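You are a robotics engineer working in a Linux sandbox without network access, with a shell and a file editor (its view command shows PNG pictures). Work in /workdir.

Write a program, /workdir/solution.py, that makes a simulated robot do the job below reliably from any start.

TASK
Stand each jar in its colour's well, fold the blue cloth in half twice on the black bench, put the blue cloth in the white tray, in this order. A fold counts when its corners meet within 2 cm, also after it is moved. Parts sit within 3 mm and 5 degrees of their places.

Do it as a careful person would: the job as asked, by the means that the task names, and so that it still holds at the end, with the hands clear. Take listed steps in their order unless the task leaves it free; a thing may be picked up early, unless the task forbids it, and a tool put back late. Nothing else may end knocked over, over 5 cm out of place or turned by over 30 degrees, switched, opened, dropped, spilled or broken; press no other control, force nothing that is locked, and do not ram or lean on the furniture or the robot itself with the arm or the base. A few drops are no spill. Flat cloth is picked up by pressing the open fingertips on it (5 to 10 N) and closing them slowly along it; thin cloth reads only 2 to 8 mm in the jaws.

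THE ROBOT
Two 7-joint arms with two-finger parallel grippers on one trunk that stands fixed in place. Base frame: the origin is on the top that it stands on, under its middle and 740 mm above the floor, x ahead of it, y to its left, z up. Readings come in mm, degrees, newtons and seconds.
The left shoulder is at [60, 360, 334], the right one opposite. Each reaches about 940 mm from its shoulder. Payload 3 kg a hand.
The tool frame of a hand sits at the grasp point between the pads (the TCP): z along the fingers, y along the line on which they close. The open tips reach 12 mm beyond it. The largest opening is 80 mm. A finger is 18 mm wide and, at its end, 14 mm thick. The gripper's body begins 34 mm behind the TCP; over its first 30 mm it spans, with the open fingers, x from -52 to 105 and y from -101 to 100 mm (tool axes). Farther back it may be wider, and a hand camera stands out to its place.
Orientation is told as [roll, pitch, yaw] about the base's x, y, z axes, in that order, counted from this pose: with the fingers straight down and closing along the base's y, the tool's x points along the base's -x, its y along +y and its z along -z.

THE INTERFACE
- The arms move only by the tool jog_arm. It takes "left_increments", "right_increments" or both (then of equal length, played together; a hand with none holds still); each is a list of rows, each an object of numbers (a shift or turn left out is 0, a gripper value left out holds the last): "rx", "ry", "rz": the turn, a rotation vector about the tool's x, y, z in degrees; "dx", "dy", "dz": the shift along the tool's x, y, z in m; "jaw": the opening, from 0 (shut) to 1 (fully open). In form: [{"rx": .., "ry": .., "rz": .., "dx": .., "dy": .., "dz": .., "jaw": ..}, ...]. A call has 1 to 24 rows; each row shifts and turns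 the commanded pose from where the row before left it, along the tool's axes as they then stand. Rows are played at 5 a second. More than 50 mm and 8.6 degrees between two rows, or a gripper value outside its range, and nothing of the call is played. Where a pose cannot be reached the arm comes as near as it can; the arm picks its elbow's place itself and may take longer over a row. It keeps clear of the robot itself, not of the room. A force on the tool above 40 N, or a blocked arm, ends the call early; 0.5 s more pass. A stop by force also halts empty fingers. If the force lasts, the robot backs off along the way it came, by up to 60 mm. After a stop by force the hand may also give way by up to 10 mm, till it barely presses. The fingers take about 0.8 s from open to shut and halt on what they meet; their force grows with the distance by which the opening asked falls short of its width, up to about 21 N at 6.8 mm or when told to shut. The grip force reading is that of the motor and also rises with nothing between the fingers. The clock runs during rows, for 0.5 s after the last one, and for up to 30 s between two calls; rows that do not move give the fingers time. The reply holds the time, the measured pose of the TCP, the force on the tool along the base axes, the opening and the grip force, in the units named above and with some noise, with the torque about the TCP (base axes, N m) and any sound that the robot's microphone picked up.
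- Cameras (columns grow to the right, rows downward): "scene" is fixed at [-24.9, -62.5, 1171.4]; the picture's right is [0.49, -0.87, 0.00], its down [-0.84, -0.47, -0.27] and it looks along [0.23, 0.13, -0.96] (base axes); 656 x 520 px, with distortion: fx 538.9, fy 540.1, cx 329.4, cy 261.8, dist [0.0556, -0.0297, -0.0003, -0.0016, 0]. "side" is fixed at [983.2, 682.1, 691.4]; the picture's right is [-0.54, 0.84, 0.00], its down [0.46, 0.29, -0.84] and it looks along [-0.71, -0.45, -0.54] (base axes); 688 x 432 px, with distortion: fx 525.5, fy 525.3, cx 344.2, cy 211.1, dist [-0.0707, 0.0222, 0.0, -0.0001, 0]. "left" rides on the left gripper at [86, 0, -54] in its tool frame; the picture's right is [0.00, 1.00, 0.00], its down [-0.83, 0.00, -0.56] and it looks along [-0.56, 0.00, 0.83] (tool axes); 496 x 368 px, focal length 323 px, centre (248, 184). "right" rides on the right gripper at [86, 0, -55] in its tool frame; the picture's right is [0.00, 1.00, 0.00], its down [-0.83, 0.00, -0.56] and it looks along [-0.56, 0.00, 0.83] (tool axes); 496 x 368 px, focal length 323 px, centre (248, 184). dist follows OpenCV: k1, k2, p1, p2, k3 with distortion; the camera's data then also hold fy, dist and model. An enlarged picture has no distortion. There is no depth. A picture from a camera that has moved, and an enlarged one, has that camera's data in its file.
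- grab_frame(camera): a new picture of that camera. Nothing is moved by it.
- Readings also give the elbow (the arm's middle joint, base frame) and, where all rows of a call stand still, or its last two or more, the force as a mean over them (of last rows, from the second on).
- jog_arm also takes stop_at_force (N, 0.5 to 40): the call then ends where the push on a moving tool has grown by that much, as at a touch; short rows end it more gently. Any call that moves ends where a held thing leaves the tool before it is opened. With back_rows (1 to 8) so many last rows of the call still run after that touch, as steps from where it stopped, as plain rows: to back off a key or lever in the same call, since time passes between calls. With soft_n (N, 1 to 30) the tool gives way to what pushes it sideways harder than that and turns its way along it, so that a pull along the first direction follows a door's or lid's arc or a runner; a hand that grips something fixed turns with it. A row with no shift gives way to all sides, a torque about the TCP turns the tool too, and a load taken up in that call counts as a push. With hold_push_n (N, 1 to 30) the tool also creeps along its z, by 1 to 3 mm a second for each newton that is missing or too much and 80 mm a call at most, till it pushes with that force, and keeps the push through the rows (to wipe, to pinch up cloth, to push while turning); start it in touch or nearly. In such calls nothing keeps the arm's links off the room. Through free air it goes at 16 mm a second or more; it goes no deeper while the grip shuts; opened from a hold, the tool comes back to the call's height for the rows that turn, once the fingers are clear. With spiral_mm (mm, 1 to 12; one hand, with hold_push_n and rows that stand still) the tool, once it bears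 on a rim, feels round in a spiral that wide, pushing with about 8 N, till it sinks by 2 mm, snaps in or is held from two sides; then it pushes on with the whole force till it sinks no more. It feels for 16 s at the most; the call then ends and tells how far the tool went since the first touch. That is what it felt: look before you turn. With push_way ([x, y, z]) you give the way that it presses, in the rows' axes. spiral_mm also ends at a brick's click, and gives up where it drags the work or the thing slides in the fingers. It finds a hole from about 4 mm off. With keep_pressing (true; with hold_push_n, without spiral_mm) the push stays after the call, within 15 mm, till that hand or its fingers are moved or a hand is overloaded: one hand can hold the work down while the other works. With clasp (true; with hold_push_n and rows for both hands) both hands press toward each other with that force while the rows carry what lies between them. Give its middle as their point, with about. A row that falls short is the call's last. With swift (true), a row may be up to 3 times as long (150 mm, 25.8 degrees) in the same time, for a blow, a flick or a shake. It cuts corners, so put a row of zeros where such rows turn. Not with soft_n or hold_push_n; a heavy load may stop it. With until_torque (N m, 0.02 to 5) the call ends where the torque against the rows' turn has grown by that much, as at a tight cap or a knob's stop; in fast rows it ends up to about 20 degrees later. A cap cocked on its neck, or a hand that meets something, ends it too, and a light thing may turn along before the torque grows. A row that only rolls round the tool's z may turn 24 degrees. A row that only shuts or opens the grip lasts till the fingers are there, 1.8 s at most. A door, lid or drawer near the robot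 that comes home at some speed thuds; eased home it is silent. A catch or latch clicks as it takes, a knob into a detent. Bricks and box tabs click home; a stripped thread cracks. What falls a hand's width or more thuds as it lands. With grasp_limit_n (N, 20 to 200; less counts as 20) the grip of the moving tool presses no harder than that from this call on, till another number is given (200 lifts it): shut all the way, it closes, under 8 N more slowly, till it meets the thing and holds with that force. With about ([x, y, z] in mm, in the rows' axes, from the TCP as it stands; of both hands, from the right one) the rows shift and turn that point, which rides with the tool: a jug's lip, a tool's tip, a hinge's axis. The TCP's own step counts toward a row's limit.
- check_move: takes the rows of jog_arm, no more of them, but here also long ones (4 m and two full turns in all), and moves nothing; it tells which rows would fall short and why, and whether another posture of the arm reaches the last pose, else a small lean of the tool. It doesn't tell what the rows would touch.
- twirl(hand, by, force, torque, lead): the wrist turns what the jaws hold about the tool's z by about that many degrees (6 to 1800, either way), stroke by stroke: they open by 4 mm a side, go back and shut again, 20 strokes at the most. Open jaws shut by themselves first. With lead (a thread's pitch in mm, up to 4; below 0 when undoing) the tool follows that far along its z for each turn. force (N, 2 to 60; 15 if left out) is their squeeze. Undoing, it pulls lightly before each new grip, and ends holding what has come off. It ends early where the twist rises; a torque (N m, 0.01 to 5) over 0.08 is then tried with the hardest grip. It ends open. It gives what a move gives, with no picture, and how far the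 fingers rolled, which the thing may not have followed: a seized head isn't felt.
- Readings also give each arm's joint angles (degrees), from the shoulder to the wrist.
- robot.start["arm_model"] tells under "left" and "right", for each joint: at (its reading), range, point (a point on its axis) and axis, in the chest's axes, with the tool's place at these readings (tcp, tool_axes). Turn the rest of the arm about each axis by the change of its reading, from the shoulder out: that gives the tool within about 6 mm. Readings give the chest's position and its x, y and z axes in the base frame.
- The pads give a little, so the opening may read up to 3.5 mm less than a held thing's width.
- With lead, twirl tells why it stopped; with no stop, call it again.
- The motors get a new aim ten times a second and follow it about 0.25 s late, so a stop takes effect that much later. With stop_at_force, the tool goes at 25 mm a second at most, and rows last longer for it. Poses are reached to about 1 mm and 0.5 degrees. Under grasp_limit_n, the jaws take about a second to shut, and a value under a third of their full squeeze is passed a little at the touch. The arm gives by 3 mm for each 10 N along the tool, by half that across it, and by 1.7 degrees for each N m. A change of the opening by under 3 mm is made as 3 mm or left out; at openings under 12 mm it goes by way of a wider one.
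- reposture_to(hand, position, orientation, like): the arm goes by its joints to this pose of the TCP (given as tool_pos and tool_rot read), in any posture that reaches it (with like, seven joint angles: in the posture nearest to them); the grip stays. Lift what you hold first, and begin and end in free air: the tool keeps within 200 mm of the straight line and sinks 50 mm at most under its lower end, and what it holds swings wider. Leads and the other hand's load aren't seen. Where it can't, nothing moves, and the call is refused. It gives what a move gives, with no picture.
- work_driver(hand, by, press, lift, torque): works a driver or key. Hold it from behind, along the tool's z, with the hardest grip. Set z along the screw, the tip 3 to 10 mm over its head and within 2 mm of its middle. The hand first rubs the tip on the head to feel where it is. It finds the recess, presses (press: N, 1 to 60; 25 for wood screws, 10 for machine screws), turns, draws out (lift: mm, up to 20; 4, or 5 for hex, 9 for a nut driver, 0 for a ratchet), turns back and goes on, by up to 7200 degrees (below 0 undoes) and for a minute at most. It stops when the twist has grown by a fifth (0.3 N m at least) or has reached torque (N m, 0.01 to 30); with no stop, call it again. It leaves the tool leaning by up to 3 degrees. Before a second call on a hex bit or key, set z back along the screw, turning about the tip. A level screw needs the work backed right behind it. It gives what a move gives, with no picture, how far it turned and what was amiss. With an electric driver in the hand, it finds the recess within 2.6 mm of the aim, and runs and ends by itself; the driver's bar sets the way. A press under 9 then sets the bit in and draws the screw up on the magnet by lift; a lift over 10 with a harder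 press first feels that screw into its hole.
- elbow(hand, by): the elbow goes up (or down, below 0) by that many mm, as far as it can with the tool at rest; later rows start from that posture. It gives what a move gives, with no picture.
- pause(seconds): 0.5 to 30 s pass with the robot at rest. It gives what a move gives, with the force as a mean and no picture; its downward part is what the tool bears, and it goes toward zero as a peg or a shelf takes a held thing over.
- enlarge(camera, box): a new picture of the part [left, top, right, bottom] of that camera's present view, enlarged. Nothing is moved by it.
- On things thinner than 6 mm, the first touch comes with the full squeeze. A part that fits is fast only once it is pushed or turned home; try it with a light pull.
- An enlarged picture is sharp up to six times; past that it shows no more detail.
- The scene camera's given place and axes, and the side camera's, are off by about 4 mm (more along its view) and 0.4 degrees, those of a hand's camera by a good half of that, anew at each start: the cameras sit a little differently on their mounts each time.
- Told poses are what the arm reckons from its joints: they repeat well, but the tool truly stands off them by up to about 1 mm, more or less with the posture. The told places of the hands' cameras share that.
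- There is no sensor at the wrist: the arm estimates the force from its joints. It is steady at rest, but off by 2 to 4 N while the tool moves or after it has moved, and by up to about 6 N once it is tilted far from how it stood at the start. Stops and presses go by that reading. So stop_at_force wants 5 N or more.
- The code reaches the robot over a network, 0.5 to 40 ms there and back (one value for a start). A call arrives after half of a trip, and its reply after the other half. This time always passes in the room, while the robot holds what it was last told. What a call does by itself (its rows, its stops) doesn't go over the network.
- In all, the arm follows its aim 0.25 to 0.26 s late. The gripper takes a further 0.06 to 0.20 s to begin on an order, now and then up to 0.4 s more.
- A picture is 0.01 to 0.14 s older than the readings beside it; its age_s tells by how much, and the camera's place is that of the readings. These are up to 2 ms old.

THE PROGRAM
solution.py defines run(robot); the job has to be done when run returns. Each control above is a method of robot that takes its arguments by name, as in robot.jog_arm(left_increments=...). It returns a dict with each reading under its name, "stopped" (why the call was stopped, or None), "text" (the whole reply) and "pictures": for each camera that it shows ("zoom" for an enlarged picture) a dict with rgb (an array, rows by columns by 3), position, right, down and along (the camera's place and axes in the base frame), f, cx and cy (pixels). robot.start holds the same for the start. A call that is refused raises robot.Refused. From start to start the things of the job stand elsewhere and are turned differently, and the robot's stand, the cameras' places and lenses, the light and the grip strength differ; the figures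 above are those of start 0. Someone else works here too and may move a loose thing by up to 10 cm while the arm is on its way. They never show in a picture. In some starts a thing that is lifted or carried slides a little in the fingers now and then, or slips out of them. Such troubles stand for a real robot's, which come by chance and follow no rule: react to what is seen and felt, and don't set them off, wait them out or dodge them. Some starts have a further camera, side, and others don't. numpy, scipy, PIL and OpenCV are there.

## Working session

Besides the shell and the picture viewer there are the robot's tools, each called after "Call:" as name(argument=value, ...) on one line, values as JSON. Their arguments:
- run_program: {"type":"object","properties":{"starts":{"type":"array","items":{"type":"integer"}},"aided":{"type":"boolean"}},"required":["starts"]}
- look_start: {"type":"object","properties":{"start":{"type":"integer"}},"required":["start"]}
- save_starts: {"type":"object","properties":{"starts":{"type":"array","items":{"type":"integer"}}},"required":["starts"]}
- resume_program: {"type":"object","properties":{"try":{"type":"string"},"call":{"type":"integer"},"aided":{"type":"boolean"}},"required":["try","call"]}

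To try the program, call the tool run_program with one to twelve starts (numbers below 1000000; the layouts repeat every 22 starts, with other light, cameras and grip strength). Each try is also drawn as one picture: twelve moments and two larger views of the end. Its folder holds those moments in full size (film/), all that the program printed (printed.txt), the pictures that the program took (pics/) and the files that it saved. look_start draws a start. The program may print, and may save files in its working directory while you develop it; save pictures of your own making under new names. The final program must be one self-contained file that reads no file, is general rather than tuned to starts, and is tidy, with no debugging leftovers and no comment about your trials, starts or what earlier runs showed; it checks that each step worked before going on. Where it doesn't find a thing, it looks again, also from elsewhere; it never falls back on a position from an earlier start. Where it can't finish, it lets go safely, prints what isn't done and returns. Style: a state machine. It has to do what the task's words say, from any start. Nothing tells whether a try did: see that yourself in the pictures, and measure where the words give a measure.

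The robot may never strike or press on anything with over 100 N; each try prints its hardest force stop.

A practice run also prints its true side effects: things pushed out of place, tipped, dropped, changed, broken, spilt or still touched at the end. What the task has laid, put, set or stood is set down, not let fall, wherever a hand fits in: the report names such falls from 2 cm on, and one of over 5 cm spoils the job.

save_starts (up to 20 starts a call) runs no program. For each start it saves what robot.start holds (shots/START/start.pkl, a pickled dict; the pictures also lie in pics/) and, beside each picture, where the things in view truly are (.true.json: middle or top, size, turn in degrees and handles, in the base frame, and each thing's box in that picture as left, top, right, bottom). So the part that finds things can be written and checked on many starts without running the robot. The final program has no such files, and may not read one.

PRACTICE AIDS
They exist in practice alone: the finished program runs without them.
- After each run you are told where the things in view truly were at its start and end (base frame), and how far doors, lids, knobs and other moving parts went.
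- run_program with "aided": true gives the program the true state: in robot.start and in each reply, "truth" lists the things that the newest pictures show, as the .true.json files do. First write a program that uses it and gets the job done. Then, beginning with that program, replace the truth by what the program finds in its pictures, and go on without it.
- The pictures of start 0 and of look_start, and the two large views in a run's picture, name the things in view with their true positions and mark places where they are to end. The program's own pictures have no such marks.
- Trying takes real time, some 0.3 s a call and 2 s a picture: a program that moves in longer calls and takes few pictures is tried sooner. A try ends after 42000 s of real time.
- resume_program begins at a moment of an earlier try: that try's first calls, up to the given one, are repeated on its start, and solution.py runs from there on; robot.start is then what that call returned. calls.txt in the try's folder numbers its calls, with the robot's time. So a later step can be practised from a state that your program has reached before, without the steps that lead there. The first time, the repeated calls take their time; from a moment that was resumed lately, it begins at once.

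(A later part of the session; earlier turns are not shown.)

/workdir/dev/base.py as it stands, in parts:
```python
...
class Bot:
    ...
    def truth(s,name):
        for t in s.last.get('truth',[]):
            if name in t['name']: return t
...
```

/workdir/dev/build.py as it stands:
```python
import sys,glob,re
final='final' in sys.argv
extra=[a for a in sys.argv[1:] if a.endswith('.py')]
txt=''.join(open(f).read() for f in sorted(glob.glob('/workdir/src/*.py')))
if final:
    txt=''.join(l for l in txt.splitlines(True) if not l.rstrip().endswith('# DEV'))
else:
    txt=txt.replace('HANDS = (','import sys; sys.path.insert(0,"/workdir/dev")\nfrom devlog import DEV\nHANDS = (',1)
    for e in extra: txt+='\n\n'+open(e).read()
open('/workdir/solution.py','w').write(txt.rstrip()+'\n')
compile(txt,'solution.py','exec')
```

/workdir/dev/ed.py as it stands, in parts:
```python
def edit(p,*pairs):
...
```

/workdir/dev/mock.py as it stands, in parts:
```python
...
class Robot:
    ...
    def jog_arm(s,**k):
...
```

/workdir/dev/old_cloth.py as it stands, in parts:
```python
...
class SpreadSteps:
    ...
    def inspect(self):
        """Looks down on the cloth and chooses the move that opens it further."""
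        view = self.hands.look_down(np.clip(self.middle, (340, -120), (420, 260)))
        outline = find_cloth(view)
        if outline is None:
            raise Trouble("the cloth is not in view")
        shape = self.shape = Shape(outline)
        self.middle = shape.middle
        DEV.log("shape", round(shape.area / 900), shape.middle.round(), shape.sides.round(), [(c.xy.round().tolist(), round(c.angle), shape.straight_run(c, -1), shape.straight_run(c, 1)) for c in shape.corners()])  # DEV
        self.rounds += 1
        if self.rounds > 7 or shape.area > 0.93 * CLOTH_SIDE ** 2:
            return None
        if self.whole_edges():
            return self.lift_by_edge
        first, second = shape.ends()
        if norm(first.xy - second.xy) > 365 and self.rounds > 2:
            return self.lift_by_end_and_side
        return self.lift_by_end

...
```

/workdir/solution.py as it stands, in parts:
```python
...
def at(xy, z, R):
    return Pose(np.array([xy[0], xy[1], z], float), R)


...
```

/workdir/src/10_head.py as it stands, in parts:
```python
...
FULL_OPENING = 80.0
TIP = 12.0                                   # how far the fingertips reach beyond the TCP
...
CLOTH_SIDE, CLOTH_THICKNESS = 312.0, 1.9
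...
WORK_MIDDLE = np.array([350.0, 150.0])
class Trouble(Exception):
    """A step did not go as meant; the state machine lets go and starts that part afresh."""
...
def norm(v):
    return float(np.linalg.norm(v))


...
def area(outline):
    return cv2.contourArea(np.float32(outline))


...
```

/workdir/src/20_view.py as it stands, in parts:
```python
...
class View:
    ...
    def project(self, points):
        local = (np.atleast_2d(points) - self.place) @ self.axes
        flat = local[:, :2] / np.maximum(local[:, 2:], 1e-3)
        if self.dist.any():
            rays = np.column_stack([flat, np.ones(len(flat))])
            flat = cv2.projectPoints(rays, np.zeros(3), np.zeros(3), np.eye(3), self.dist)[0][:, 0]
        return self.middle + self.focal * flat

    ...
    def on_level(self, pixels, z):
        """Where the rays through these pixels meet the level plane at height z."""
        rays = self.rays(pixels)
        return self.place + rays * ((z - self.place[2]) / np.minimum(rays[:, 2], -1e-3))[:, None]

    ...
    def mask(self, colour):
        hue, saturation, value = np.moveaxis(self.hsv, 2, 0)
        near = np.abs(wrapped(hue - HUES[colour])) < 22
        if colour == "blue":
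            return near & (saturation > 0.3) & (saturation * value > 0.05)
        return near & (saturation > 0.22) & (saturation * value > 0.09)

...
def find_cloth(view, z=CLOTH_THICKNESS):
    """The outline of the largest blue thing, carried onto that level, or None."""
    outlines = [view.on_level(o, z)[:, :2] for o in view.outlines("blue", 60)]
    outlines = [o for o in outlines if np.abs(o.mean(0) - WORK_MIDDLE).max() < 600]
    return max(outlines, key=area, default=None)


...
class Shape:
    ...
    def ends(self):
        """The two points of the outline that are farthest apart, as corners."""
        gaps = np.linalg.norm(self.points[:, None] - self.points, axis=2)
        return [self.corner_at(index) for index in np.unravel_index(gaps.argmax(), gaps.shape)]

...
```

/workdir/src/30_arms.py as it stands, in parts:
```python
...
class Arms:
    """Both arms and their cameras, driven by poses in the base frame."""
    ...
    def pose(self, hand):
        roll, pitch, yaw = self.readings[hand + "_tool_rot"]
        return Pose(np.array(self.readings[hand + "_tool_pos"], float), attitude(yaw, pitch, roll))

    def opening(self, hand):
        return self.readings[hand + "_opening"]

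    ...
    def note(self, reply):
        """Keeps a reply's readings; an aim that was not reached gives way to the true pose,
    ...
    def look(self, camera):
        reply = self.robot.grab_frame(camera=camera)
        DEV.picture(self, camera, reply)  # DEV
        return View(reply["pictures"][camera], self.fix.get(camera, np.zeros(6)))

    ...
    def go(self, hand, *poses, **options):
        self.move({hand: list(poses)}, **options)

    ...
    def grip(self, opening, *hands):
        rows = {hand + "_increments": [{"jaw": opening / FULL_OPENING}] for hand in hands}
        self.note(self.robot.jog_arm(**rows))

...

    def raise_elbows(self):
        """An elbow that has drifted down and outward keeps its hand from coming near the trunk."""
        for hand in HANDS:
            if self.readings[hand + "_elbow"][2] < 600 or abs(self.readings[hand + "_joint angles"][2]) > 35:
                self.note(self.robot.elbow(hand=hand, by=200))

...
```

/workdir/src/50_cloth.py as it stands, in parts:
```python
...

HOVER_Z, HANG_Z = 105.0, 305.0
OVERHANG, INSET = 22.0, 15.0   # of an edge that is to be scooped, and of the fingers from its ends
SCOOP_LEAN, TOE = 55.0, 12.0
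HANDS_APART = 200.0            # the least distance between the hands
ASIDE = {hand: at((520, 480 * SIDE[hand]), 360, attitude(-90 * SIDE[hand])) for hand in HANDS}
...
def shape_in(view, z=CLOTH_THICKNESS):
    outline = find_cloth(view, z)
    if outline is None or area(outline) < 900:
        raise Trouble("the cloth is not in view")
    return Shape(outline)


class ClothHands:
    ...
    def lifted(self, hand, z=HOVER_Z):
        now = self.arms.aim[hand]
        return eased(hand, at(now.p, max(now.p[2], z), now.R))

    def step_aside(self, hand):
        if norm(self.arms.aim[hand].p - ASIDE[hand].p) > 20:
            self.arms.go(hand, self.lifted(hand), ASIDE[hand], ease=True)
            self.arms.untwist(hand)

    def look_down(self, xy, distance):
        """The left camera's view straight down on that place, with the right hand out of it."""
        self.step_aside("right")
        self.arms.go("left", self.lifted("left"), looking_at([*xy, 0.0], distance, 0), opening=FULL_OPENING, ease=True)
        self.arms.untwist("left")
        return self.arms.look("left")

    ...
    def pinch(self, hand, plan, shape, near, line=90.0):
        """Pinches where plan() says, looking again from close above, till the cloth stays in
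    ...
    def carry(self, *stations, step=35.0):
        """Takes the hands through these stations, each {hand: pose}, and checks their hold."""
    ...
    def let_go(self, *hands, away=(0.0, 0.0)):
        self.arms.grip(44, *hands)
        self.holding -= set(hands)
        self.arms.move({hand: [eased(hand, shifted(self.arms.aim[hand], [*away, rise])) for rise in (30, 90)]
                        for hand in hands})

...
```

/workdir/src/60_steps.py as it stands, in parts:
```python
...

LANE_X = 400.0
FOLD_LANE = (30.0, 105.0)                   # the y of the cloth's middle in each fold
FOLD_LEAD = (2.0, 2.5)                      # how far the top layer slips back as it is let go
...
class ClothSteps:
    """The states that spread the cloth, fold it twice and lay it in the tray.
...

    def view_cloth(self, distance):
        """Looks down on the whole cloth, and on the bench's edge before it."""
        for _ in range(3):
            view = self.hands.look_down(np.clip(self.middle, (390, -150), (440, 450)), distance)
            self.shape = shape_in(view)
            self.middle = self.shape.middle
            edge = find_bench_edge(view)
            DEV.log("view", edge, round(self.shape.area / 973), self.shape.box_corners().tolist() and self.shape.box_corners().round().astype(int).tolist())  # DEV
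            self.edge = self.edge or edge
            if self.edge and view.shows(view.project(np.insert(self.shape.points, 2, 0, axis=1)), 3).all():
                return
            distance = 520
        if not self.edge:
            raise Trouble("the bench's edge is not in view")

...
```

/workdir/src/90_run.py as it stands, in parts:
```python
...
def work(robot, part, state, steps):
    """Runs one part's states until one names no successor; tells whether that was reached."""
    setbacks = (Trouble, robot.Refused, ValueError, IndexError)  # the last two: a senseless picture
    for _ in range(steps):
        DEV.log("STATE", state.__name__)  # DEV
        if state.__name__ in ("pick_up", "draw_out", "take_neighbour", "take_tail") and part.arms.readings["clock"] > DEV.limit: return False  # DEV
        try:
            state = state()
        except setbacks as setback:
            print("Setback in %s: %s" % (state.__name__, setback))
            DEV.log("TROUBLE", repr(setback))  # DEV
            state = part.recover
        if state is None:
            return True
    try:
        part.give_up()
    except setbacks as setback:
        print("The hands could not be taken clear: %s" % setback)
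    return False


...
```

```bash
cd /workdir && cat src/40_jars.py
```

```text
# ---------------------------------------------------------------- the jars

PARKED = {hand: at((490, 600 * SIDE[hand]), 400, attitude()) for hand in HANDS}
SURVEYS = [{"left": at((x, left), z, attitude(0, CAMERA_LEAN)),
            "right": at((x, right), z, attitude(0, CAMERA_LEAN))}
           for x, left, right, z in ((440, 420, -110, 360), (510, 200, -260, 300),
                                     (380, 540, 60, 400), (400, 260, -200, 440))]
CALIBRATION_VIEWS = {  # yaw, pitch and distance
    "left": ((-10, 34, 450), (-30, 10, 180), (-130, 15, 180), (-140, 15, 380), (-80, 30, 260), (-100, 0, 220)),
    "right": ((10, 34, 450), (10, 25, 190), (-60, 25, 200), (-60, 34, 380), (50, 20, 260), (0, 10, 240))}

NUDGES = [radius * towards(angle) for radius, step in ((0.0, 180), (1.8, 60), (3.6, 45))
          for angle in range(160, 520, step)]   # where a jar's foot feels for its well


class JarSteps:
    """The states that stand the jars in their wells. The left hand does it; the right one
    only brings a jar nearer that the left cannot reach."""

    def __init__(self, arms):
        self.arms = arms
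        self.wells, self.jars = {}, {}
        self.put, self.seated = set(), set()
        self.heap = None
        self.colour = self.hand = None
        self.surveys = 0
        self.tries = dict.fromkeys(JAR_COLOURS, 0)
        self.yaws = {colour: [] for colour in JAR_COLOURS}   # from which a jar was not seen

    def note_wells(self, view):
        for colour in set(JAR_COLOURS) - self.seated:
            ring = find_ring(view, colour)
            if ring is not None:
                self.wells[colour] = ring

    def note_jars(self, view):
        """Notes of each jar in view whether it is in its well, or else where it stands."""
        for colour in JAR_COLOURS:
            well = find_seated_jar(view, colour)
            if well is not None and colour in self.put:
                self.wells[colour] = well
                self.seated.add(colour)
                self.jars.pop(colour, None)
            elif (lid := find_lid(view, colour)) is not None:
                self.seated.discard(colour)
                self.jars[colour] = lid
            elif colour not in self.seated and (lying := find_lying_jar(view, colour)):
                self.jars.setdefault(colour, lying[0])

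    def obstacles(self):
        """Rows of x, y and radius for all that stands about, but for the jar in work."""
        discs = [(*xy, LID_RADIUS) for colour, xy in self.jars.items() if colour != self.colour]
        discs += [(*xy, 48.0) for xy in self.wells.values()]
        if self.heap is not None:
            discs += [(*xy, 0.0) for xy in self.heap[::4]]
        return np.array(discs)

    def room(self, start, end):
        discs = self.obstacles()
        return (gap_to_line(discs[:, :2], start, end) - discs[:, 2]).min()

    def survey(self):
        """Looks over the bench with both hands' cameras, from another place each time."""
        arms = self.arms
        poses = SURVEYS[self.surveys % len(SURVEYS)]
        self.surveys += 1
        arms.rise(TRAVEL_Z + 50, *HANDS)
        arms.move({hand: [poses[hand]] for hand in HANDS}, opening=60)
        for hand in HANDS:
            arms.untwist(hand)
        views = [arms.look(hand) for hand in ("right", "left")]
        for view in views:
            self.note_wells(view)
        for view in views:
            self.note_jars(view)
        self.heap = max((o for o in map(find_cloth, views) if o is not None), key=area, default=None)
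        DEV.log("survey", list(self.wells), list(self.jars), self.seated)  # DEV
        if len(self.wells) < len(JAR_COLOURS):
            return self.survey
        return self.calibrate

    def calibrate(self):
        """Views the wells from several sides to learn how each hand's camera truly sits."""
        arms = self.arms
        middle = np.append(np.mean(list(self.wells.values()), 0), HOLDER_TOP)
        for hand in [hand for hand in ("right", "left") if hand not in arms.fix]:
            self.park(OTHER[hand])
            pictures = []
            for yaw, pitch, distance in CALIBRATION_VIEWS[hand]:
                pose = eased(hand, looking_at(middle, distance, yaw, pitch))
                if arms.can_reach({hand: [pose]}) and not arms.play({hand: [pose]}):
                    pictures.append(arms.look(hand).picture)
                if len(pictures) > 3 and (fix := calibrated(pictures)) is not None:
                    arms.fix[hand] = fix
                    DEV.log("fix", hand, fix, len(pictures))  # DEV
                    for picture in pictures:
                        self.note_wells(View(picture, fix))
                    break
        return self.choose_jar if "left" in arms.fix else self.survey

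    def park(self, hand):
        if norm(self.arms.aim[hand].p - PARKED[hand].p) > 20:
            self.arms.rise(TRAVEL_Z + 50, hand)
            self.arms.go(hand, PARKED[hand])
            self.arms.untwist(hand)

    def choose_jar(self):
        """Of the jars that were tried least, takes next the one with the most room about it."""
        if len(self.seated) == len(JAR_COLOURS):
            return self.check_jars
        if not self.jars:
            return self.survey

        def merit(colour):
            self.colour = colour
            return -self.tries[colour], self.room(self.jars[colour], self.jars[colour])

        self.colour = max(self.jars, key=merit)
        self.tries[self.colour] += 1
        return self.approach_jar

    def grasp_attitudes(self, hand, xy):
        """Ways to turn the hand over a jar: those with room for the fingers come first, unless
        the jar was not seen from there. A lean is the last resort; it keeps the wrist off the
        other arm's shoulder."""
        def merit(yaw):
            reach = 37 * towards(yaw + 90)
            room = min(self.room(xy + reach, xy + reach), self.room(xy - reach, xy - reach))
            return min(room, 30) - 0.05 * abs(yaw + 100 * SIDE[hand]) - 12 * self.yaws[self.colour].count(yaw)

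        yaws = sorted((SIDE[hand] * yaw for yaw in range(-180, 1, 15)), key=merit, reverse=True)
        return [attitude(yaw, pitch) for pitch in (0, -14) for yaw in yaws]

    def come_over(self, xy, z, attitudes):
        """Brings over that place the first hand that can go down to z there in one of
        attitudes(hand); tells whether there is one."""
        arms = self.arms
        for hand in HANDS:
            now = arms.aim[hand]
            for R in attitudes(hand):
                self.park(OTHER[hand])
                way = [at(now.p, max(now.p[2], TRAVEL_Z), now.R), at(xy, TRAVEL_Z, R), at(xy, 85, R)]
                if arms.can_reach({hand: way + [at(xy, z, R)]}):
                    self.hand = hand
                    arms.go(hand, *way, opening=60)
                    return True
        return False

    def approach_jar(self):
        xy = self.jars[self.colour]
        if not self.come_over(xy, JAR_GRIP_Z, lambda hand: self.grasp_attitudes(hand, xy)):
            del self.jars[self.colour]
            raise Trouble("no hand reaches the %s jar" % self.colour)
        return self.grasp_jar

    def grasp_jar(self):
        """Looks before the fingers go down and again before they shut."""
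        arms, hand, colour = self.arms, self.hand, self.colour
        R, expected = arms.aim[hand].R, self.jars.pop(colour)
        xy = find_lid(arms.look(hand), colour, expected)
        if xy is None:
            self.yaws[colour].append(round(yaw_of(hand, R)))
            self.stand_back(expected)
            return self.grasp_lying_jar
        self.jars[colour] = xy
        if norm(xy - expected) > 15:
            return self.approach_jar
        arms.go(hand, at(xy, 62, R))
        arms.feel(hand, at(xy, JAR_GRIP_Z, R), 8)
        between_fingers = find_lid(arms.look(hand), colour, xy)
        DEV.log("grasp", colour, xy, between_fingers)  # DEV
        if arms.pose(hand).p[2] > JAR_GRIP_Z + 4 or (between_fingers is not None and norm(between_fingers - xy) > 6):
            arms.go(hand, at(xy, 85, R))
            return self.grasp_jar
        arms.grip(0, hand)
        if not self.holds_jar():
            raise Trouble("the %s jar is not in the fingers" % colour)
        del self.jars[colour]
        return self.carry_jar if hand == "left" and R[2, 2] < -0.99 else self.bring_jar_nearer

    def stand_back(self, xy):
        """Takes the hand up for a wider view of that place, as steep as the arm can give."""
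        arms, hand = self.arms, self.hand
        yaws = (yaw_of(hand, arms.aim[hand].R), -60 * SIDE[hand], 0)
        poses = (eased(hand, looking_at([*xy, LID_RADIUS], 260, yaw, pitch)) for pitch in (25, 10, 0) for yaw in yaws)
        arms.go(hand, next((pose for pose in poses if arms.can_reach({hand: [pose]})), arms.aim[hand]))

    def grasp_lying_jar(self):
        """Takes a jar that lies on its side by the lid. Where there is room the hand leans over
        the lid's top, so that it can turn the jar upright."""
        arms, colour = self.arms, self.colour
        view = arms.look(self.hand)
        lying = find_lying_jar(view, colour)
        if lying is None or find_lid(view, colour) is not None:
            self.note_jars(view)
            return self.survey
        lid, axis = lying
        xy = lid - 4 * towards(axis)

        def easy(hand, *yaws):
            return [yaw for yaw in yaws if abs(wrapped(yaw + 80 * SIDE[hand])) <= 91]

        leaning = (self.room(lid + 50 * towards(axis), lid + 110 * towards(axis)) > 25 and self.come_over(
            xy, LYING_GRIP_Z, lambda hand: [attitude(yaw, -24) for yaw in easy(hand, axis + 180) if hand == "left"]))
        if not (leaning or self.come_over(xy, LYING_GRIP_Z, lambda hand: map(attitude, easy(hand, axis, axis + 180)))):
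            raise Trouble("no hand reaches the %s jar" % colour)
        hand, R = self.hand, arms.aim[self.hand].R
        seen = find_lying_lid(arms.look(hand), colour, axis)
        DEV.log("lying", lid, axis, seen, leaning, hand)  # DEV
        if seen is None or norm(seen - lid) > 12:
            return self.survey
        xy = seen - 3 * towards(axis)
        arms.go(hand, at(xy, 52, R), opening=54)
        arms.feel(hand, at(xy, LYING_GRIP_Z, R), 8)
        arms.grip(0, hand)
        if not self.holds_jar():
            raise Trouble("the %s jar is not in the fingers" % colour)
        spot = max((np.array([450.0, y]) for y in range(-70, 251, 20)),
                   key=lambda spot: min(self.room(spot - [110, 0], spot), 60) - 0.02 * norm(spot - xy))
        if leaning:
            self.set_jar_down(spot, attitude(0, 62), JAR_GRIP_Z - 3)
        else:
            self.set_jar_down(spot, turned(R, 175 - axis), LYING_GRIP_Z)
        return self.approach_jar

    def holds_jar(self):
        return abs(self.arms.opening(self.hand) - 2 * LID_RADIUS) < 4.5 and self.arms.squeeze(self.hand) > 1

    def carrying_way(self, goal, R, z=JAR_GRIP_Z):
        """The way to a place with the jar in hand: round what stands about and just off the
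        bench, or over it where there is no such way."""
        now = self.arms.aim[self.hand]
        start = now.p[:2]

        def clear(via):
            return min(self.room(start + min(norm(via - start), 20) * unit(via - start), via),
                       self.room(via, goal)) > 42

        vias = [np.array([x, y], float) for x in range(290, 491, 25) for y in range(-350, 201, 25)]
        vias = [(start + goal) / 2] + sorted(vias, key=lambda via: norm(via - start) + norm(goal - via))
        via = next(filter(clear, vias), None)
        if via is None or now.p[2] > z + 25:
            return [at(start, z + 55, now.R), at(goal, z + 55, R)]
        halfway = between(self.hand, now, at(goal, z, R), 2)[0]
        return [at(start, z + 10, now.R), at(via, z + 10, halfway.R), at(goal, z + 10, R)]

    def set_jar_down(self, spot, R, z):
        """Sets the jar in hand down there by feel, and backs off along the fingers."""
        arms, hand = self.arms, self.hand
        arms.go(hand, *self.carrying_way(spot, R, max(z, JAR_GRIP_Z)), at(spot, z + 10, R), step=35.0)
        arms.feel(hand, at(spot, z - 0.5, R), 6, step=2.0)
        arms.grip(60, hand)
        arms.go(hand, shifted(arms.aim[hand], -45 * R[:, 2]))
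        arms.rise(TRAVEL_Z, hand)
        self.jars[self.colour] = spot

    def bring_jar_nearer(self):
        """Stands the jar in hand on the nearest free spot that the left hand can come to."""
        now = self.arms.aim[self.hand]
        spots = [np.array([x, y], float) for x in range(290, 451, 20) for y in range(-150, 151, 20)]
        spot = max(spots, key=lambda xy: min(self.room(xy, xy + 60 * now.R[:2, 0]), 70) - 0.02 * norm(xy - now.p[:2]))
        self.set_jar_down(spot, now.R, JAR_GRIP_Z)
        return self.approach_jar

    def carry_jar(self):
        arms, well = self.arms, self.wells[self.colour]
        before = well + [95, 0]
        over = HOLDER_TOP + JAR_GRIP_Z + 13
        for yaw in (-120, -105, -135, -90, -70):
            R = attitude(yaw)
            way = self.carrying_way(before, R)
            height = max(over, way[-1].p[2])
            way += [at(before, height, R), at(well, height, R), at(well, over, R)]
            if arms.can_reach({"left": way + [at(well, WELL_FLOOR + JAR_GRIP_Z, R)]}):
                arms.go("left", *way, step=35.0)
                return self.seat_jar
        raise Trouble("the %s well is out of reach" % self.colour)

    def seat_jar(self):
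        """Sets the jar's foot over the ring by sight and lowers it by feel. A touch on the rim
        means another spot is tried; once the foot is past the rim, it goes on down."""
        arms, colour = self.arms, self.colour
        R, drop = arms.aim["left"].R, JAR_GRIP_Z
        for nudge in NUDGES:
            if not self.holds_jar():
                raise Trouble("the %s jar has slipped out" % colour)
            view, expected = arms.look("left"), self.wells[colour]
            self.note_wells(view)
            offset = foot_offset(view, arms.pose("left"), drop)
            DEV.log("seat", colour, expected, self.wells[colour], offset)  # DEV
            if norm(self.wells[colour] - expected) > 10:
                arms.rise(JAR_GRIP_Z + 62, "left")
                return self.carry_jar
            xy = self.wells[colour] + nudge - (0 if offset is None else offset)
            arms.go("left", at(xy, HOLDER_TOP + drop + 5, R))
            for depth, force in ((HOLDER_TOP - 6, 6), (WELL_FLOOR, 7), (WELL_FLOOR, 9)):
                arms.feel("left", at(xy, depth + drop, R), force, step=2.2)
                z = arms.pose("left").p[2]
                if not WELL_FLOOR + 3 < z - drop < HOLDER_TOP - 1.5:
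                    break
            if z < WELL_FLOOR + drop + 7 and self.holds_jar():
                return self.release_jar
            drop = max(JAR_GRIP_Z, z - HOLDER_TOP)
            arms.rise(HOLDER_TOP + drop + 13, "left")
        raise Trouble("the %s jar does not go in" % colour)

    def release_jar(self):
        arms = self.arms
        arms.grip(46, "left")
        self.put.add(self.colour)
        arms.rise(TRAVEL_Z, "left")
        view = arms.look("left")
        self.note_wells(view)
        self.note_jars(view)
        DEV.log("released", self.colour, self.seated, self.jars, {k: (t["centre"], t["tilt"]) for k, t in DEV.truth.items() if "jar" in k})  # DEV
        return self.choose_jar

    def check_jars(self):
        """Looks down on the holder once more, to see all four jars in their wells."""
        arms = self.arms
        middle = np.append(np.mean(list(self.wells.values()), 0), HOLDER_TOP)
        arms.go("left", looking_at(middle, 260, -50, 25))
        self.seated.clear()
        view = arms.look("left")
        self.note_wells(view)
        self.note_jars(view)
        DEV.log("check", self.wells, self.seated, self.jars)  # DEV
        return None if len(self.seated) == len(JAR_COLOURS) else self.survey

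    def give_up(self):
        self.recover()
        for hand in HANDS:
            self.park(hand)

    def recover(self):
        """Puts down a jar that is still held, and looks afresh."""
        if self.hand and self.holds_jar():
            self.bring_jar_nearer()
        elif self.hand:
            self.arms.grip(50, self.hand)
        return self.survey
```

```bash
cd /workdir && cat > /tmp/e1.py <<'EOF'
import sys; sys.path.insert(0,'dev')
from ed import edit
edit('20_view.py',
 ('''    outlines = [o for o in outlines if np.abs(o.mean(0) - WORK_MIDDLE).max() < 600]
    return max(outlines, key=area, default=None)
''','''    outlines = [o for o in outlines if np.abs(o.mean(0) - WORK_MIDDLE).max() < 600 and area(o) > 900]
    return max(outlines, key=area, default=None)


def cloth_hangs(view, pose):
    """Whether cloth hangs from the raised fingers: there is blue about them, in front of a part
    of the bench that is too far off for cloth that they have just let go of."""
    rows, columns = np.nonzero(view.mask("blue"))
    pixels = np.column_stack([columns, rows])[rows > view.project(pose.p + 2 * TIP * pose.R[:, 2])[0, 1]]
    reach = np.linalg.norm(view.on_level(pixels, 0.0)[:, :2] - pose.p[:2], axis=1)
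    DEV.log("hangs?", len(reach), np.sum(reach > 1.42 * CLOTH_SIDE))  # DEV
    return np.sum(reach > 1.42 * CLOTH_SIDE) > 150
'''))
edit('30_arms.py',
 ('''    def raise_elbows(self):''','''    def shake(self, hand):
        """Flicks the hand up and down along its fingers."""
        rows = [{"dz": dz} for dz in (-0.09, 0.0, 0.09, 0.0) * 2]
        self.note(self.robot.jog_arm(**{hand + "_increments": rows}, swift=True))

    def raise_elbows(self):'''))
edit('50_cloth.py',
 ('''    if outline is None or area(outline) < 900:''','''    if outline is None:'''),
 ('''    def step_aside(self, hand):
        if norm(self.arms.aim[hand].p - ASIDE[hand].p) > 20:
''','''    def come_free(self, hand):
        """Cloth can cling to an opened finger. The hand rises straight up, so that such cloth
        drops back on the bench, and is shaken for as long as any is seen to hang from it."""
        arms = self.arms
        arms.go(hand, self.lifted(hand, HANG_Z + 45), opening=FULL_OPENING, ease=True)
        for _ in range(3):
            if not cloth_hangs(arms.look(hand), arms.pose(hand)):
                return
            arms.shake(hand)

    def step_aside(self, hand):
        if self.arms.aim[hand].p[2] < 150 and not self.holding:
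            self.come_free(hand)
        if norm(self.arms.aim[hand].p - ASIDE[hand].p) > 20:
'''))
edit('60_steps.py',
 ('''    def view_cloth(self, distance):
        """Looks down on the whole cloth, and on the bench's edge before it."""
        for _ in range(3):
            view = self.hands.look_down(np.clip(self.middle, (390, -150), (440, 450)), distance)
''','''    def search_cloth(self, distance):
        """A view of the cloth: from over where it should be, or else from elsewhere."""
        for place in (self.middle, (400, 150), (400, -150), (400, 450)):
            view = self.hands.look_down(np.clip(place, (390, -150), (440, 450)), distance)
            if find_cloth(view) is not None:
                return view
            distance = 520
        raise Trouble("the cloth is nowhere in view")

    def view_cloth(self, distance):
        """Looks down on the whole cloth, and on the bench's edge before it."""
        for _ in range(3):
            view = self.search_cloth(distance)
'''))
edit('90_run.py',
 ('''    """Runs one part's states until one names no successor; tells whether that was reached."""
    setbacks = (Trouble, robot.Refused, ValueError, IndexError)  # the last two: a senseless picture
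    for _ in range(steps):
''','''    """Runs one part's states until one names no successor; tells whether that was reached
    within so many steps and a fair number of setbacks."""
    setbacks = (Trouble, robot.Refused, ValueError, IndexError)  # the last two: a senseless picture
    patience = 20
    while steps and patience:
        steps -= 1
'''),
 ('''            state = part.recover
''','''            state = part.recover
            patience -= 1
'''))
EOF
python3 /tmp/e1.py && cat > dev/x14.py <<'EOF'
def run(robot):
    arms = Arms(robot); C = ClothSteps(arms); hands = C.hands; hands.holding = {"left"}
    p = arms.aim["left"]
    hands.let_go("left")
    hands.step_aside("left")
    t = DEV.truth.get("blue cloth"); print("after", t and (t["top_z"], t["own_corners"]))
    C.view_cloth(470)
    t = DEV.truth.get("blue cloth"); print("seen", t and (t["top_z"], t["own_corners"]))
    end = min(C.shape.ends(), key=lambda e: norm(e.xy - (400, 100)))
    hands.pinch("left", pinch_at_corner, C.shape, end.xy)
    hands.carry({"left": hands.lifted("left", HANG_Z + 45)})
    print("held", cloth_hangs(arms.look("left"), arms.pose("left")))
    arms.shake("left"); print(arms.pose("left").p, arms.aim["left"].p, arms.opening("left"))
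    arms.grip(80, "left")
    print("open", cloth_hangs(arms.look("left"), arms.pose("left")))
EOF
python3 dev/build.py && python3 dev/mock.py && tail -2 /tmp/mk/log.txt | cut -c1-150; python3 dev/build.py dev/x14.py; sed -n 112,120p runs/063_start91/calls.txt | cut -c1-200
```

```text
  t112.8 (0s) L [216,576,59][-28,0,20] F[0,0,0] o16.0 q[-11,-11,2,140,0,51,-10] R [520,-480,360][0,0,90] F[0,0,0] o80.0 q[55,3,-23,120,1,57,31] 
  t113.9 (0s) L [216,576,139][-28,0,20] F[0,0,0] o16.0 q[-11,-11,2,140,0,51,-10] R [520,-480,360][0,0,90] F[0,0,0] o80.0 q[55,3,-23,120,1,57,31] 
112 117.2 s jog_arm
113 119.3 s reposture_to
114 124.0 s jog_arm
115 127.3 s jog_arm
116 127.3 s grab_frame
117 128.4 s jog_arm
118 129.6 s jog_arm
119 131.7 s jog_arm
120 133.6 s jog_arm
```

```bash
cd /workdir && python3 - <<'EOF'
import pickle,glob
for f in sorted(glob.glob('shots/*/start.pkl')):
    s=pickle.load(open(f,'rb')); print(f.split('/')[1],[c for c,p in s['pictures'].items() if 'dist' in p], s['pictures']['left']['rgb'].shape[:2], round(s['pictures']['left']['f']),end=' | ')
EOF
```

```text
0 ['scene', 'side'] (368, 496) 323 | 1 ['scene', 'side'] (368, 496) 323 | 10 ['scene', 'side'] (368, 496) 323 | 11 ['scene', 'side'] (368, 496) 323 | 12 ['scene', 'side'] (368, 496) 323 | 13 ['scene', 'side'] (368, 496) 323 | 14 ['scene', 'side'] (368, 496) 323 | 15 ['scene', 'side'] (368, 496) 323 | 16 ['scene', 'side'] (368, 496) 323 | 17 ['scene', 'side'] (368, 496) 323 | 18 ['scene', 'side'] (368, 496) 323 | 19 ['scene', 'side'] (368, 496) 323 | 2 ['scene', 'side'] (368, 496) 323 | 20 ['scene', 'side'] (368, 496) 323 | 21 ['scene', 'side'] (368, 496) 323 | 22 ['scene', 'side'] (368, 496) 323 | 23 ['scene', 'side'] (368, 496) 323 | 24 ['scene', 'side'] (368, 496) 323 | 25 ['scene', 'side'] (368, 496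) 323 | 26 ['scene', 'side'] (368, 496) 323 | 27 ['scene', 'side'] (368, 496) 323 | 28 ['scene', 'side'] (368, 496) 323 | 29 ['scene', 'side'] (368, 496) 323 | 3 ['scene', 'side'] (368, 496) 323 | 30 ['scene', 'side'] (368, 496) 323 | 31 ['scene', 'side'] (368, 496) 323 | 32 ['scene', 'side'] (368, 496) 323 | 33 ['scene', 'side'] (368, 496) 323 | 34 ['scene', 'side'] (368, 496) 323 | 35 ['scene', 'side'] (368, 496) 323 | 36 ['scene', 'side'] (368, 496) 323 | 37 ['scene', 'side'] (368, 496) 323 | 38 ['scene', 'side'] (368, 496) 323 | 39 ['scene', 'side'] (368, 496) 323 | 4 ['scene', 'side'] (368, 496) 323 | 45 ['scene', 'side'] (368, 496) 323 | 5 ['scene', 'side'] (368, 496) 323 | 6 ['scene', 'side'] (368, 496) 323 | 7 ['scene', 'side'] (368, 496) 323 | 8 ['scene', 'side'] (368, 496) 323 | 9 ['scene', 'side'] (368, 496) 323 | 
```

Call:
resume_program(try="063_start91", call=116, aided=true)

```text
start 91: the program ran to its end; ended at 161 s after 20 calls; force stops 0; side effects: none; picture: runs/066_start91/film.png
truly, at the start (base frame, mm): rough paste jar middle [371.0, -96.0, 22.0], turned -80.0 degrees; coarse paste jar middle [445.0, -146.0, 22.0], turned 13.0 degrees; medium paste jar middle [338.0, -217.0, 22.0], turned 34.0 degrees; fine paste jar middle [271.0, 12.0, 22.0], turned -176.0 degrees; blue cloth middle [297.0, 198.0, 22.0], its own corners [[275.0, 81.0, 1.0], [271.0, 218.0, 1.0], [353.0, 297.0, 1.0], [248.0, 239.0, 26.0]], 19% lying open; black bench top [150.0, 200.0, 0.0], turned 90.0 degrees; tray top [331.0, 557.0, 4.0], turned 84.0 degrees; white tray middle [331.0, 557.0, 15.0], turned 84.0 degrees
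truly, at the end (base frame, mm): rough paste jar middle [196.0, -210.0, 28.0], turned -91.0 degrees; coarse paste jar middle [196.0, -150.0, 28.0], turned -1.0 degrees; medium paste jar middle [196.0, -90.0, 28.0], turned 19.0 degrees; fine paste jar middle [196.0, -30.0, 28.0], turned -161.0 degrees; blue cloth middle [470.0, 233.0, 14.0], its own corners [[538.0, 294.0, -92.0], [429.0, 230.0, 2.0], [446.0, 214.0, 1.0], [499.0, 158.0, 1.0]], 24% lying open; black bench top [150.0, 200.0, 0.0], turned 90.0 degrees; tray top [331.0, 557.0, 4.0], turned 84.0 degrees
after (84.0, [[434.0, 329.0, 36.0], [436.0, 290.0, 1.0], [448.0, 233.0, 1.0], [501.0, 260.0, 1.0]])
seen (85.0, [[437.0, 331.0, 26.0], [436.0, 290.0, 1.0], [448.0, 233.0, 1.0], [501.0, 260.0, 1.0]])
held True
[473.1 205.  348.8] [473.1 204.9 349.3] 2.5
open False
```

```bash
cd /workdir && cut -c1-130 runs/066_start91/log.txt | head -50
```

```text
  t128.4 (8s) L [399,274,57][0,0,-90] F[-2,0,0] o43.9 q[31,9,-13,163,15,8,-86] R [399,-59,248][0,18,90] F[0,0,-2] o80.0 q[7,-3,39,
  t129.6 (7s) L [399,274,147][0,0,-90] F[-1,0,0] o43.9 q[33,-13,-21,165,-10,27,-69] R [399,-59,248][0,18,90] F[0,-1,-2] o80.0 q[7,
  t131.1 (11s) L [399,275,350][-3,1,-90] F[-2,-1,1] o79.8 q[31,-36,-15,148,-9,70,-67] R [400,-59,248][0,18,90] F[0,0,-2] o80.0 q[7
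  pic 0 left [[434, 329, 36], [436, 290, 1], [448, 233, 1], [501, 260, 1]] 84.0 0.2
hangs? 0 0
  t133.0 (10s) L [520,481,360][0,0,-90] F[-1,0,0] o79.8 q[25,-17,-37,129,-11,65,-96] R [400,-59,248][0,18,90] F[0,0,-2] o80.0 q[7,
  t136.5 (6s) L [521,480,360][0,0,-90] F[-2,0,1] o79.8 q[25,-17,-37,129,-11,65,-96] R [519,-479,360][0,0,90] F[-1,-2,-1] o80.0 q[-
  t139.8 (7s) L [432,150,377][0,34,0] F[-2,2,2] o79.8 q[26,-3,-4,114,13,101,22] R [519,-479,360][0,0,90] F[-1,-2,-1] o80.0 q[-11,-
  pic 1 left [[437, 331, 26], [436, 290, 1], [448, 233, 1], [501, 260, 1]] 85.0 0.2
view 532.1774851670758 21 [[499, 196], [511, 338], [421, 364], [397, 218]]
  t144.3 (10s) L [488,217,105][0,0,-127] F[-2,0,1] o45.8 q[24,10,-6,147,2,24,-110] R [519,-479,360][0,0,90] F[-1,-1,-1] o80.0 q[-1
  pic 2 left
  t146.6 (11s) L [473,206,34][0,0,-57] F[-2,2,1] o45.8 q[36,22,-12,146,20,14,-51] R [519,-479,360][0,0,90] F[-1,-1,-1] o80.0 q[-11
  t148.4 (17s) L [471,204,17][0,0,-57] F[-2,0,5] o45.8 q[35,25,-10,145,21,10,-52] R [519,-479,360][0,0,90] F[-1,-1,-1] o80.0 q[-11
  t149.1 (6s) L [472,205,16][0,0,-57] F[-2,0,7] o45.8 q[35,25,-10,145,21,11,-52] R [519,-479,360][0,0,90] F[-1,-2,-1] o80.0 q[-11,
  t153.7 (43s) L [473,204,17][0,0,-57] F[-2,0,8] o2.5 q[35,25,-10,145,21,11,-52] R [519,-479,360][0,0,90] F[-1,-1,-1] o80.0 q[-11,
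  t154.6 (11s) L [472,204,40][0,0,-57] F[-1,0,0] o2.5 q[37,21,-13,146,18,14,-50] R [519,-479,360][0,0,90] F[-1,-2,-1] o80.0 q[-11,
pinched left [471.8 204.9  15.2] -57 2.5 2.5
  t157.1 (22s) L [473,205,349][0,0,-57] F[-2,0,0] o2.5 q[42,-20,-20,136,-8,63,-30] R [519,-479,360][0,0,90] F[-1,-2,-1] o80.0 q[-1
  pic 3 left [[544, 282, 224], [427, 250, 118], [452, 252, 125], [466, 220, 281]] 375.0 0.15
hangs? 16634 10115
  t159.3 (22s) L [473,205,349][0,0,-57] F[-1,1,1] o2.5 q[42,-20,-19,136,-8,63,-30] R [519,-479,360][0,0,90] F[-1,-1,-1] o80.0 q[-1
  t160.8 (12s) L [473,205,349][0,0,-57] F[-1,1,2] o80.0 q[42,-20,-20,136,-8,63,-30] R [519,-479,360][0,0,90] F[-1,-1,-1] o80.0 q[-
  pic 4 left [[538, 294, -92], [429, 230, 2], [446, 214, 1], [499, 158, 1]] 75.0 0.24
hangs? 0 0
```

View /workdir/runs/066_start91/film.png

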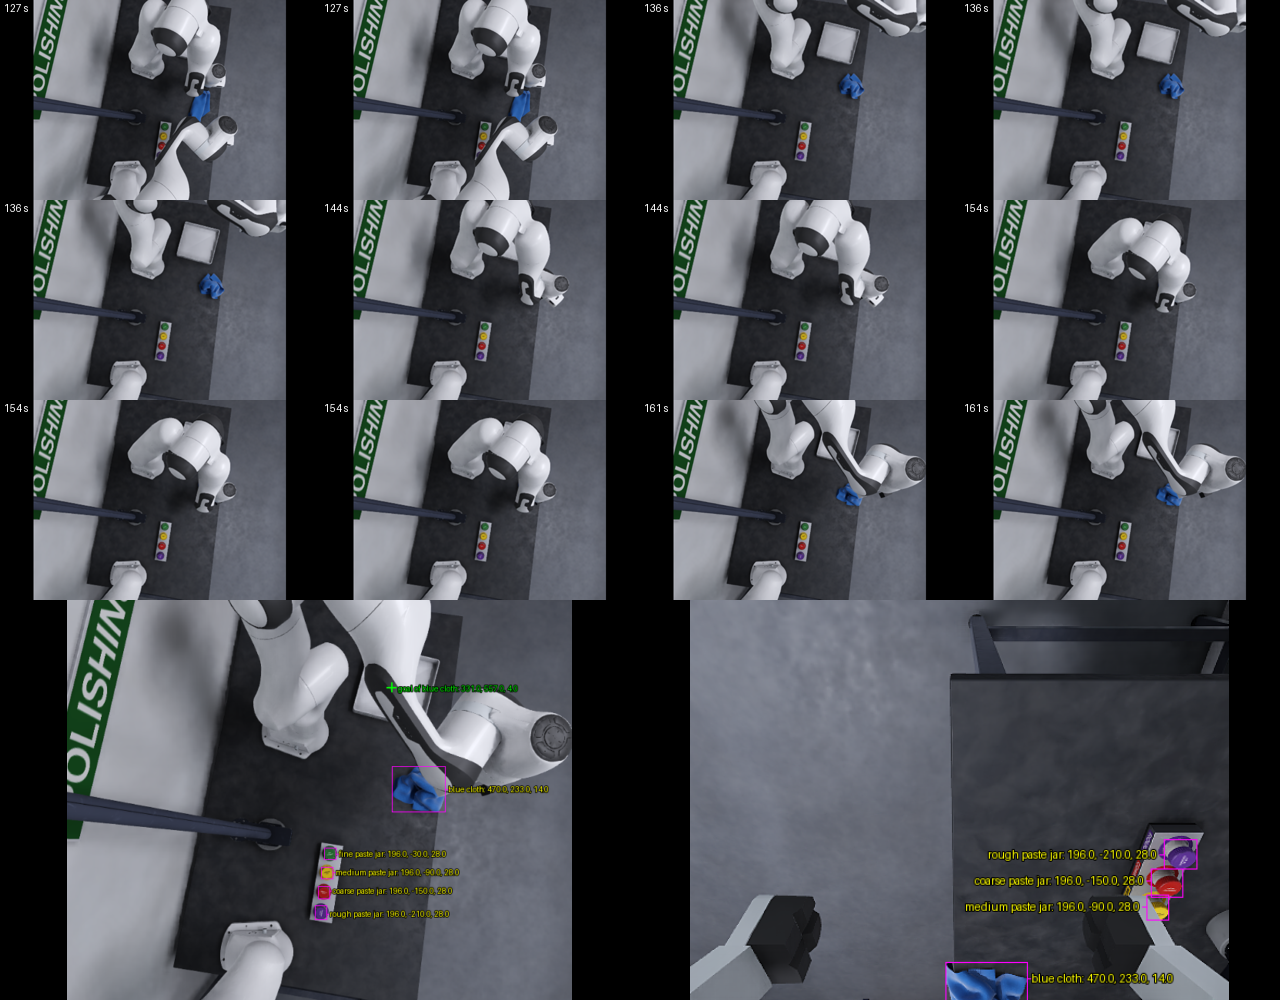

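```bash
cd /workdir && cat > /tmp/e2.py <<'EOF'
import sys; sys.path.insert(0,'dev')
from ed import edit
edit('50_cloth.py',
 ('''        """Cloth can cling to an opened finger. The hand rises straight up, so that such cloth
        drops back on the bench, and is shaken for as long as any is seen to hang from it."""
        arms = self.arms
        arms.go(hand, self.lifted(hand, HANG_Z + 45), opening=FULL_OPENING, ease=True)
''','''        """Cloth can cling to an opened finger. The hand rises well inside the bench's edge, so
        that such cloth drops back on the bench, and is shaken while any is seen hanging from it."""
        arms, (p, R) = self.arms, self.arms.aim[hand]
        arms.go(hand, self.lifted(hand), at((min(p[0], LANE_X + 20), p[1]), HANG_Z + 45, R),
                opening=FULL_OPENING, ease=True)
'''),
 ('''HOVER_Z, HANG_Z = 105.0, 305.0
''','''HOVER_Z, HANG_Z = 105.0, 305.0
LANE_X = 400.0                 # of the line along which the cloth is drawn out
'''))
edit('60_steps.py',('LANE_X = 400.0\n',''))
EOF
python3 /tmp/e2.py && python3 dev/build.py && python3 dev/mock.py && grep -c . /tmp/mk/log.txt && grep -n "hangs\|TROUBLE" /tmp/mk/log.txt; python3 dev/build.py final && grep -n "DEV\|open(\|import" solution.py; python3 -m pyflakes solution.py 2>&1 | head; wc solution.py; cp solution.py dev/final_067.py; cp -r src dev/src_067; tail -40 solution.py
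```

```text
121
92:hangs? 0 0
7:import math
8:from collections import namedtuple
10:import cv2
11:import numpy as np
12:from scipy.optimize import least_squares
13:from scipy.spatial.transform import Rotation, Slerp
python3.13: No module named pyflakes
 1668  9422 78913 solution.py
            self.put_down()
        if not hands.holding:
            return self.inspect if self.tray else self.look_for_tray
        self.keeper = held[0]
        return self.draw_out


# ---------------------------------------------------------------- the state machine

def work(robot, part, state, steps):
    """Runs one part's states until one names no successor; tells whether that was reached
    within so many steps and a fair number of setbacks."""
    setbacks = (Trouble, robot.Refused, ValueError, IndexError)  # the last two: a senseless picture
    patience = 20
    while steps and patience:
        steps -= 1
        try:
            state = state()
        except setbacks as setback:
            print("Setback in %s: %s" % (state.__name__, setback))
            state = part.recover
            patience -= 1
        if state is None:
            return True
    try:
        part.give_up()
    except setbacks as setback:
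        print("The hands could not be taken clear: %s" % setback)
    return False


def run(robot):
    arms = Arms(robot)
    jars = JarSteps(arms)
    if not work(robot, jars, jars.survey, 180):
        print("Not done: the jars are not all in their wells, and the cloth is not folded.")
        return
    cloth = ClothSteps(arms)
    if not work(robot, cloth, cloth.look_for_tray, 200):
        print("Not done: the cloth is not folded twice and in the tray.")
```

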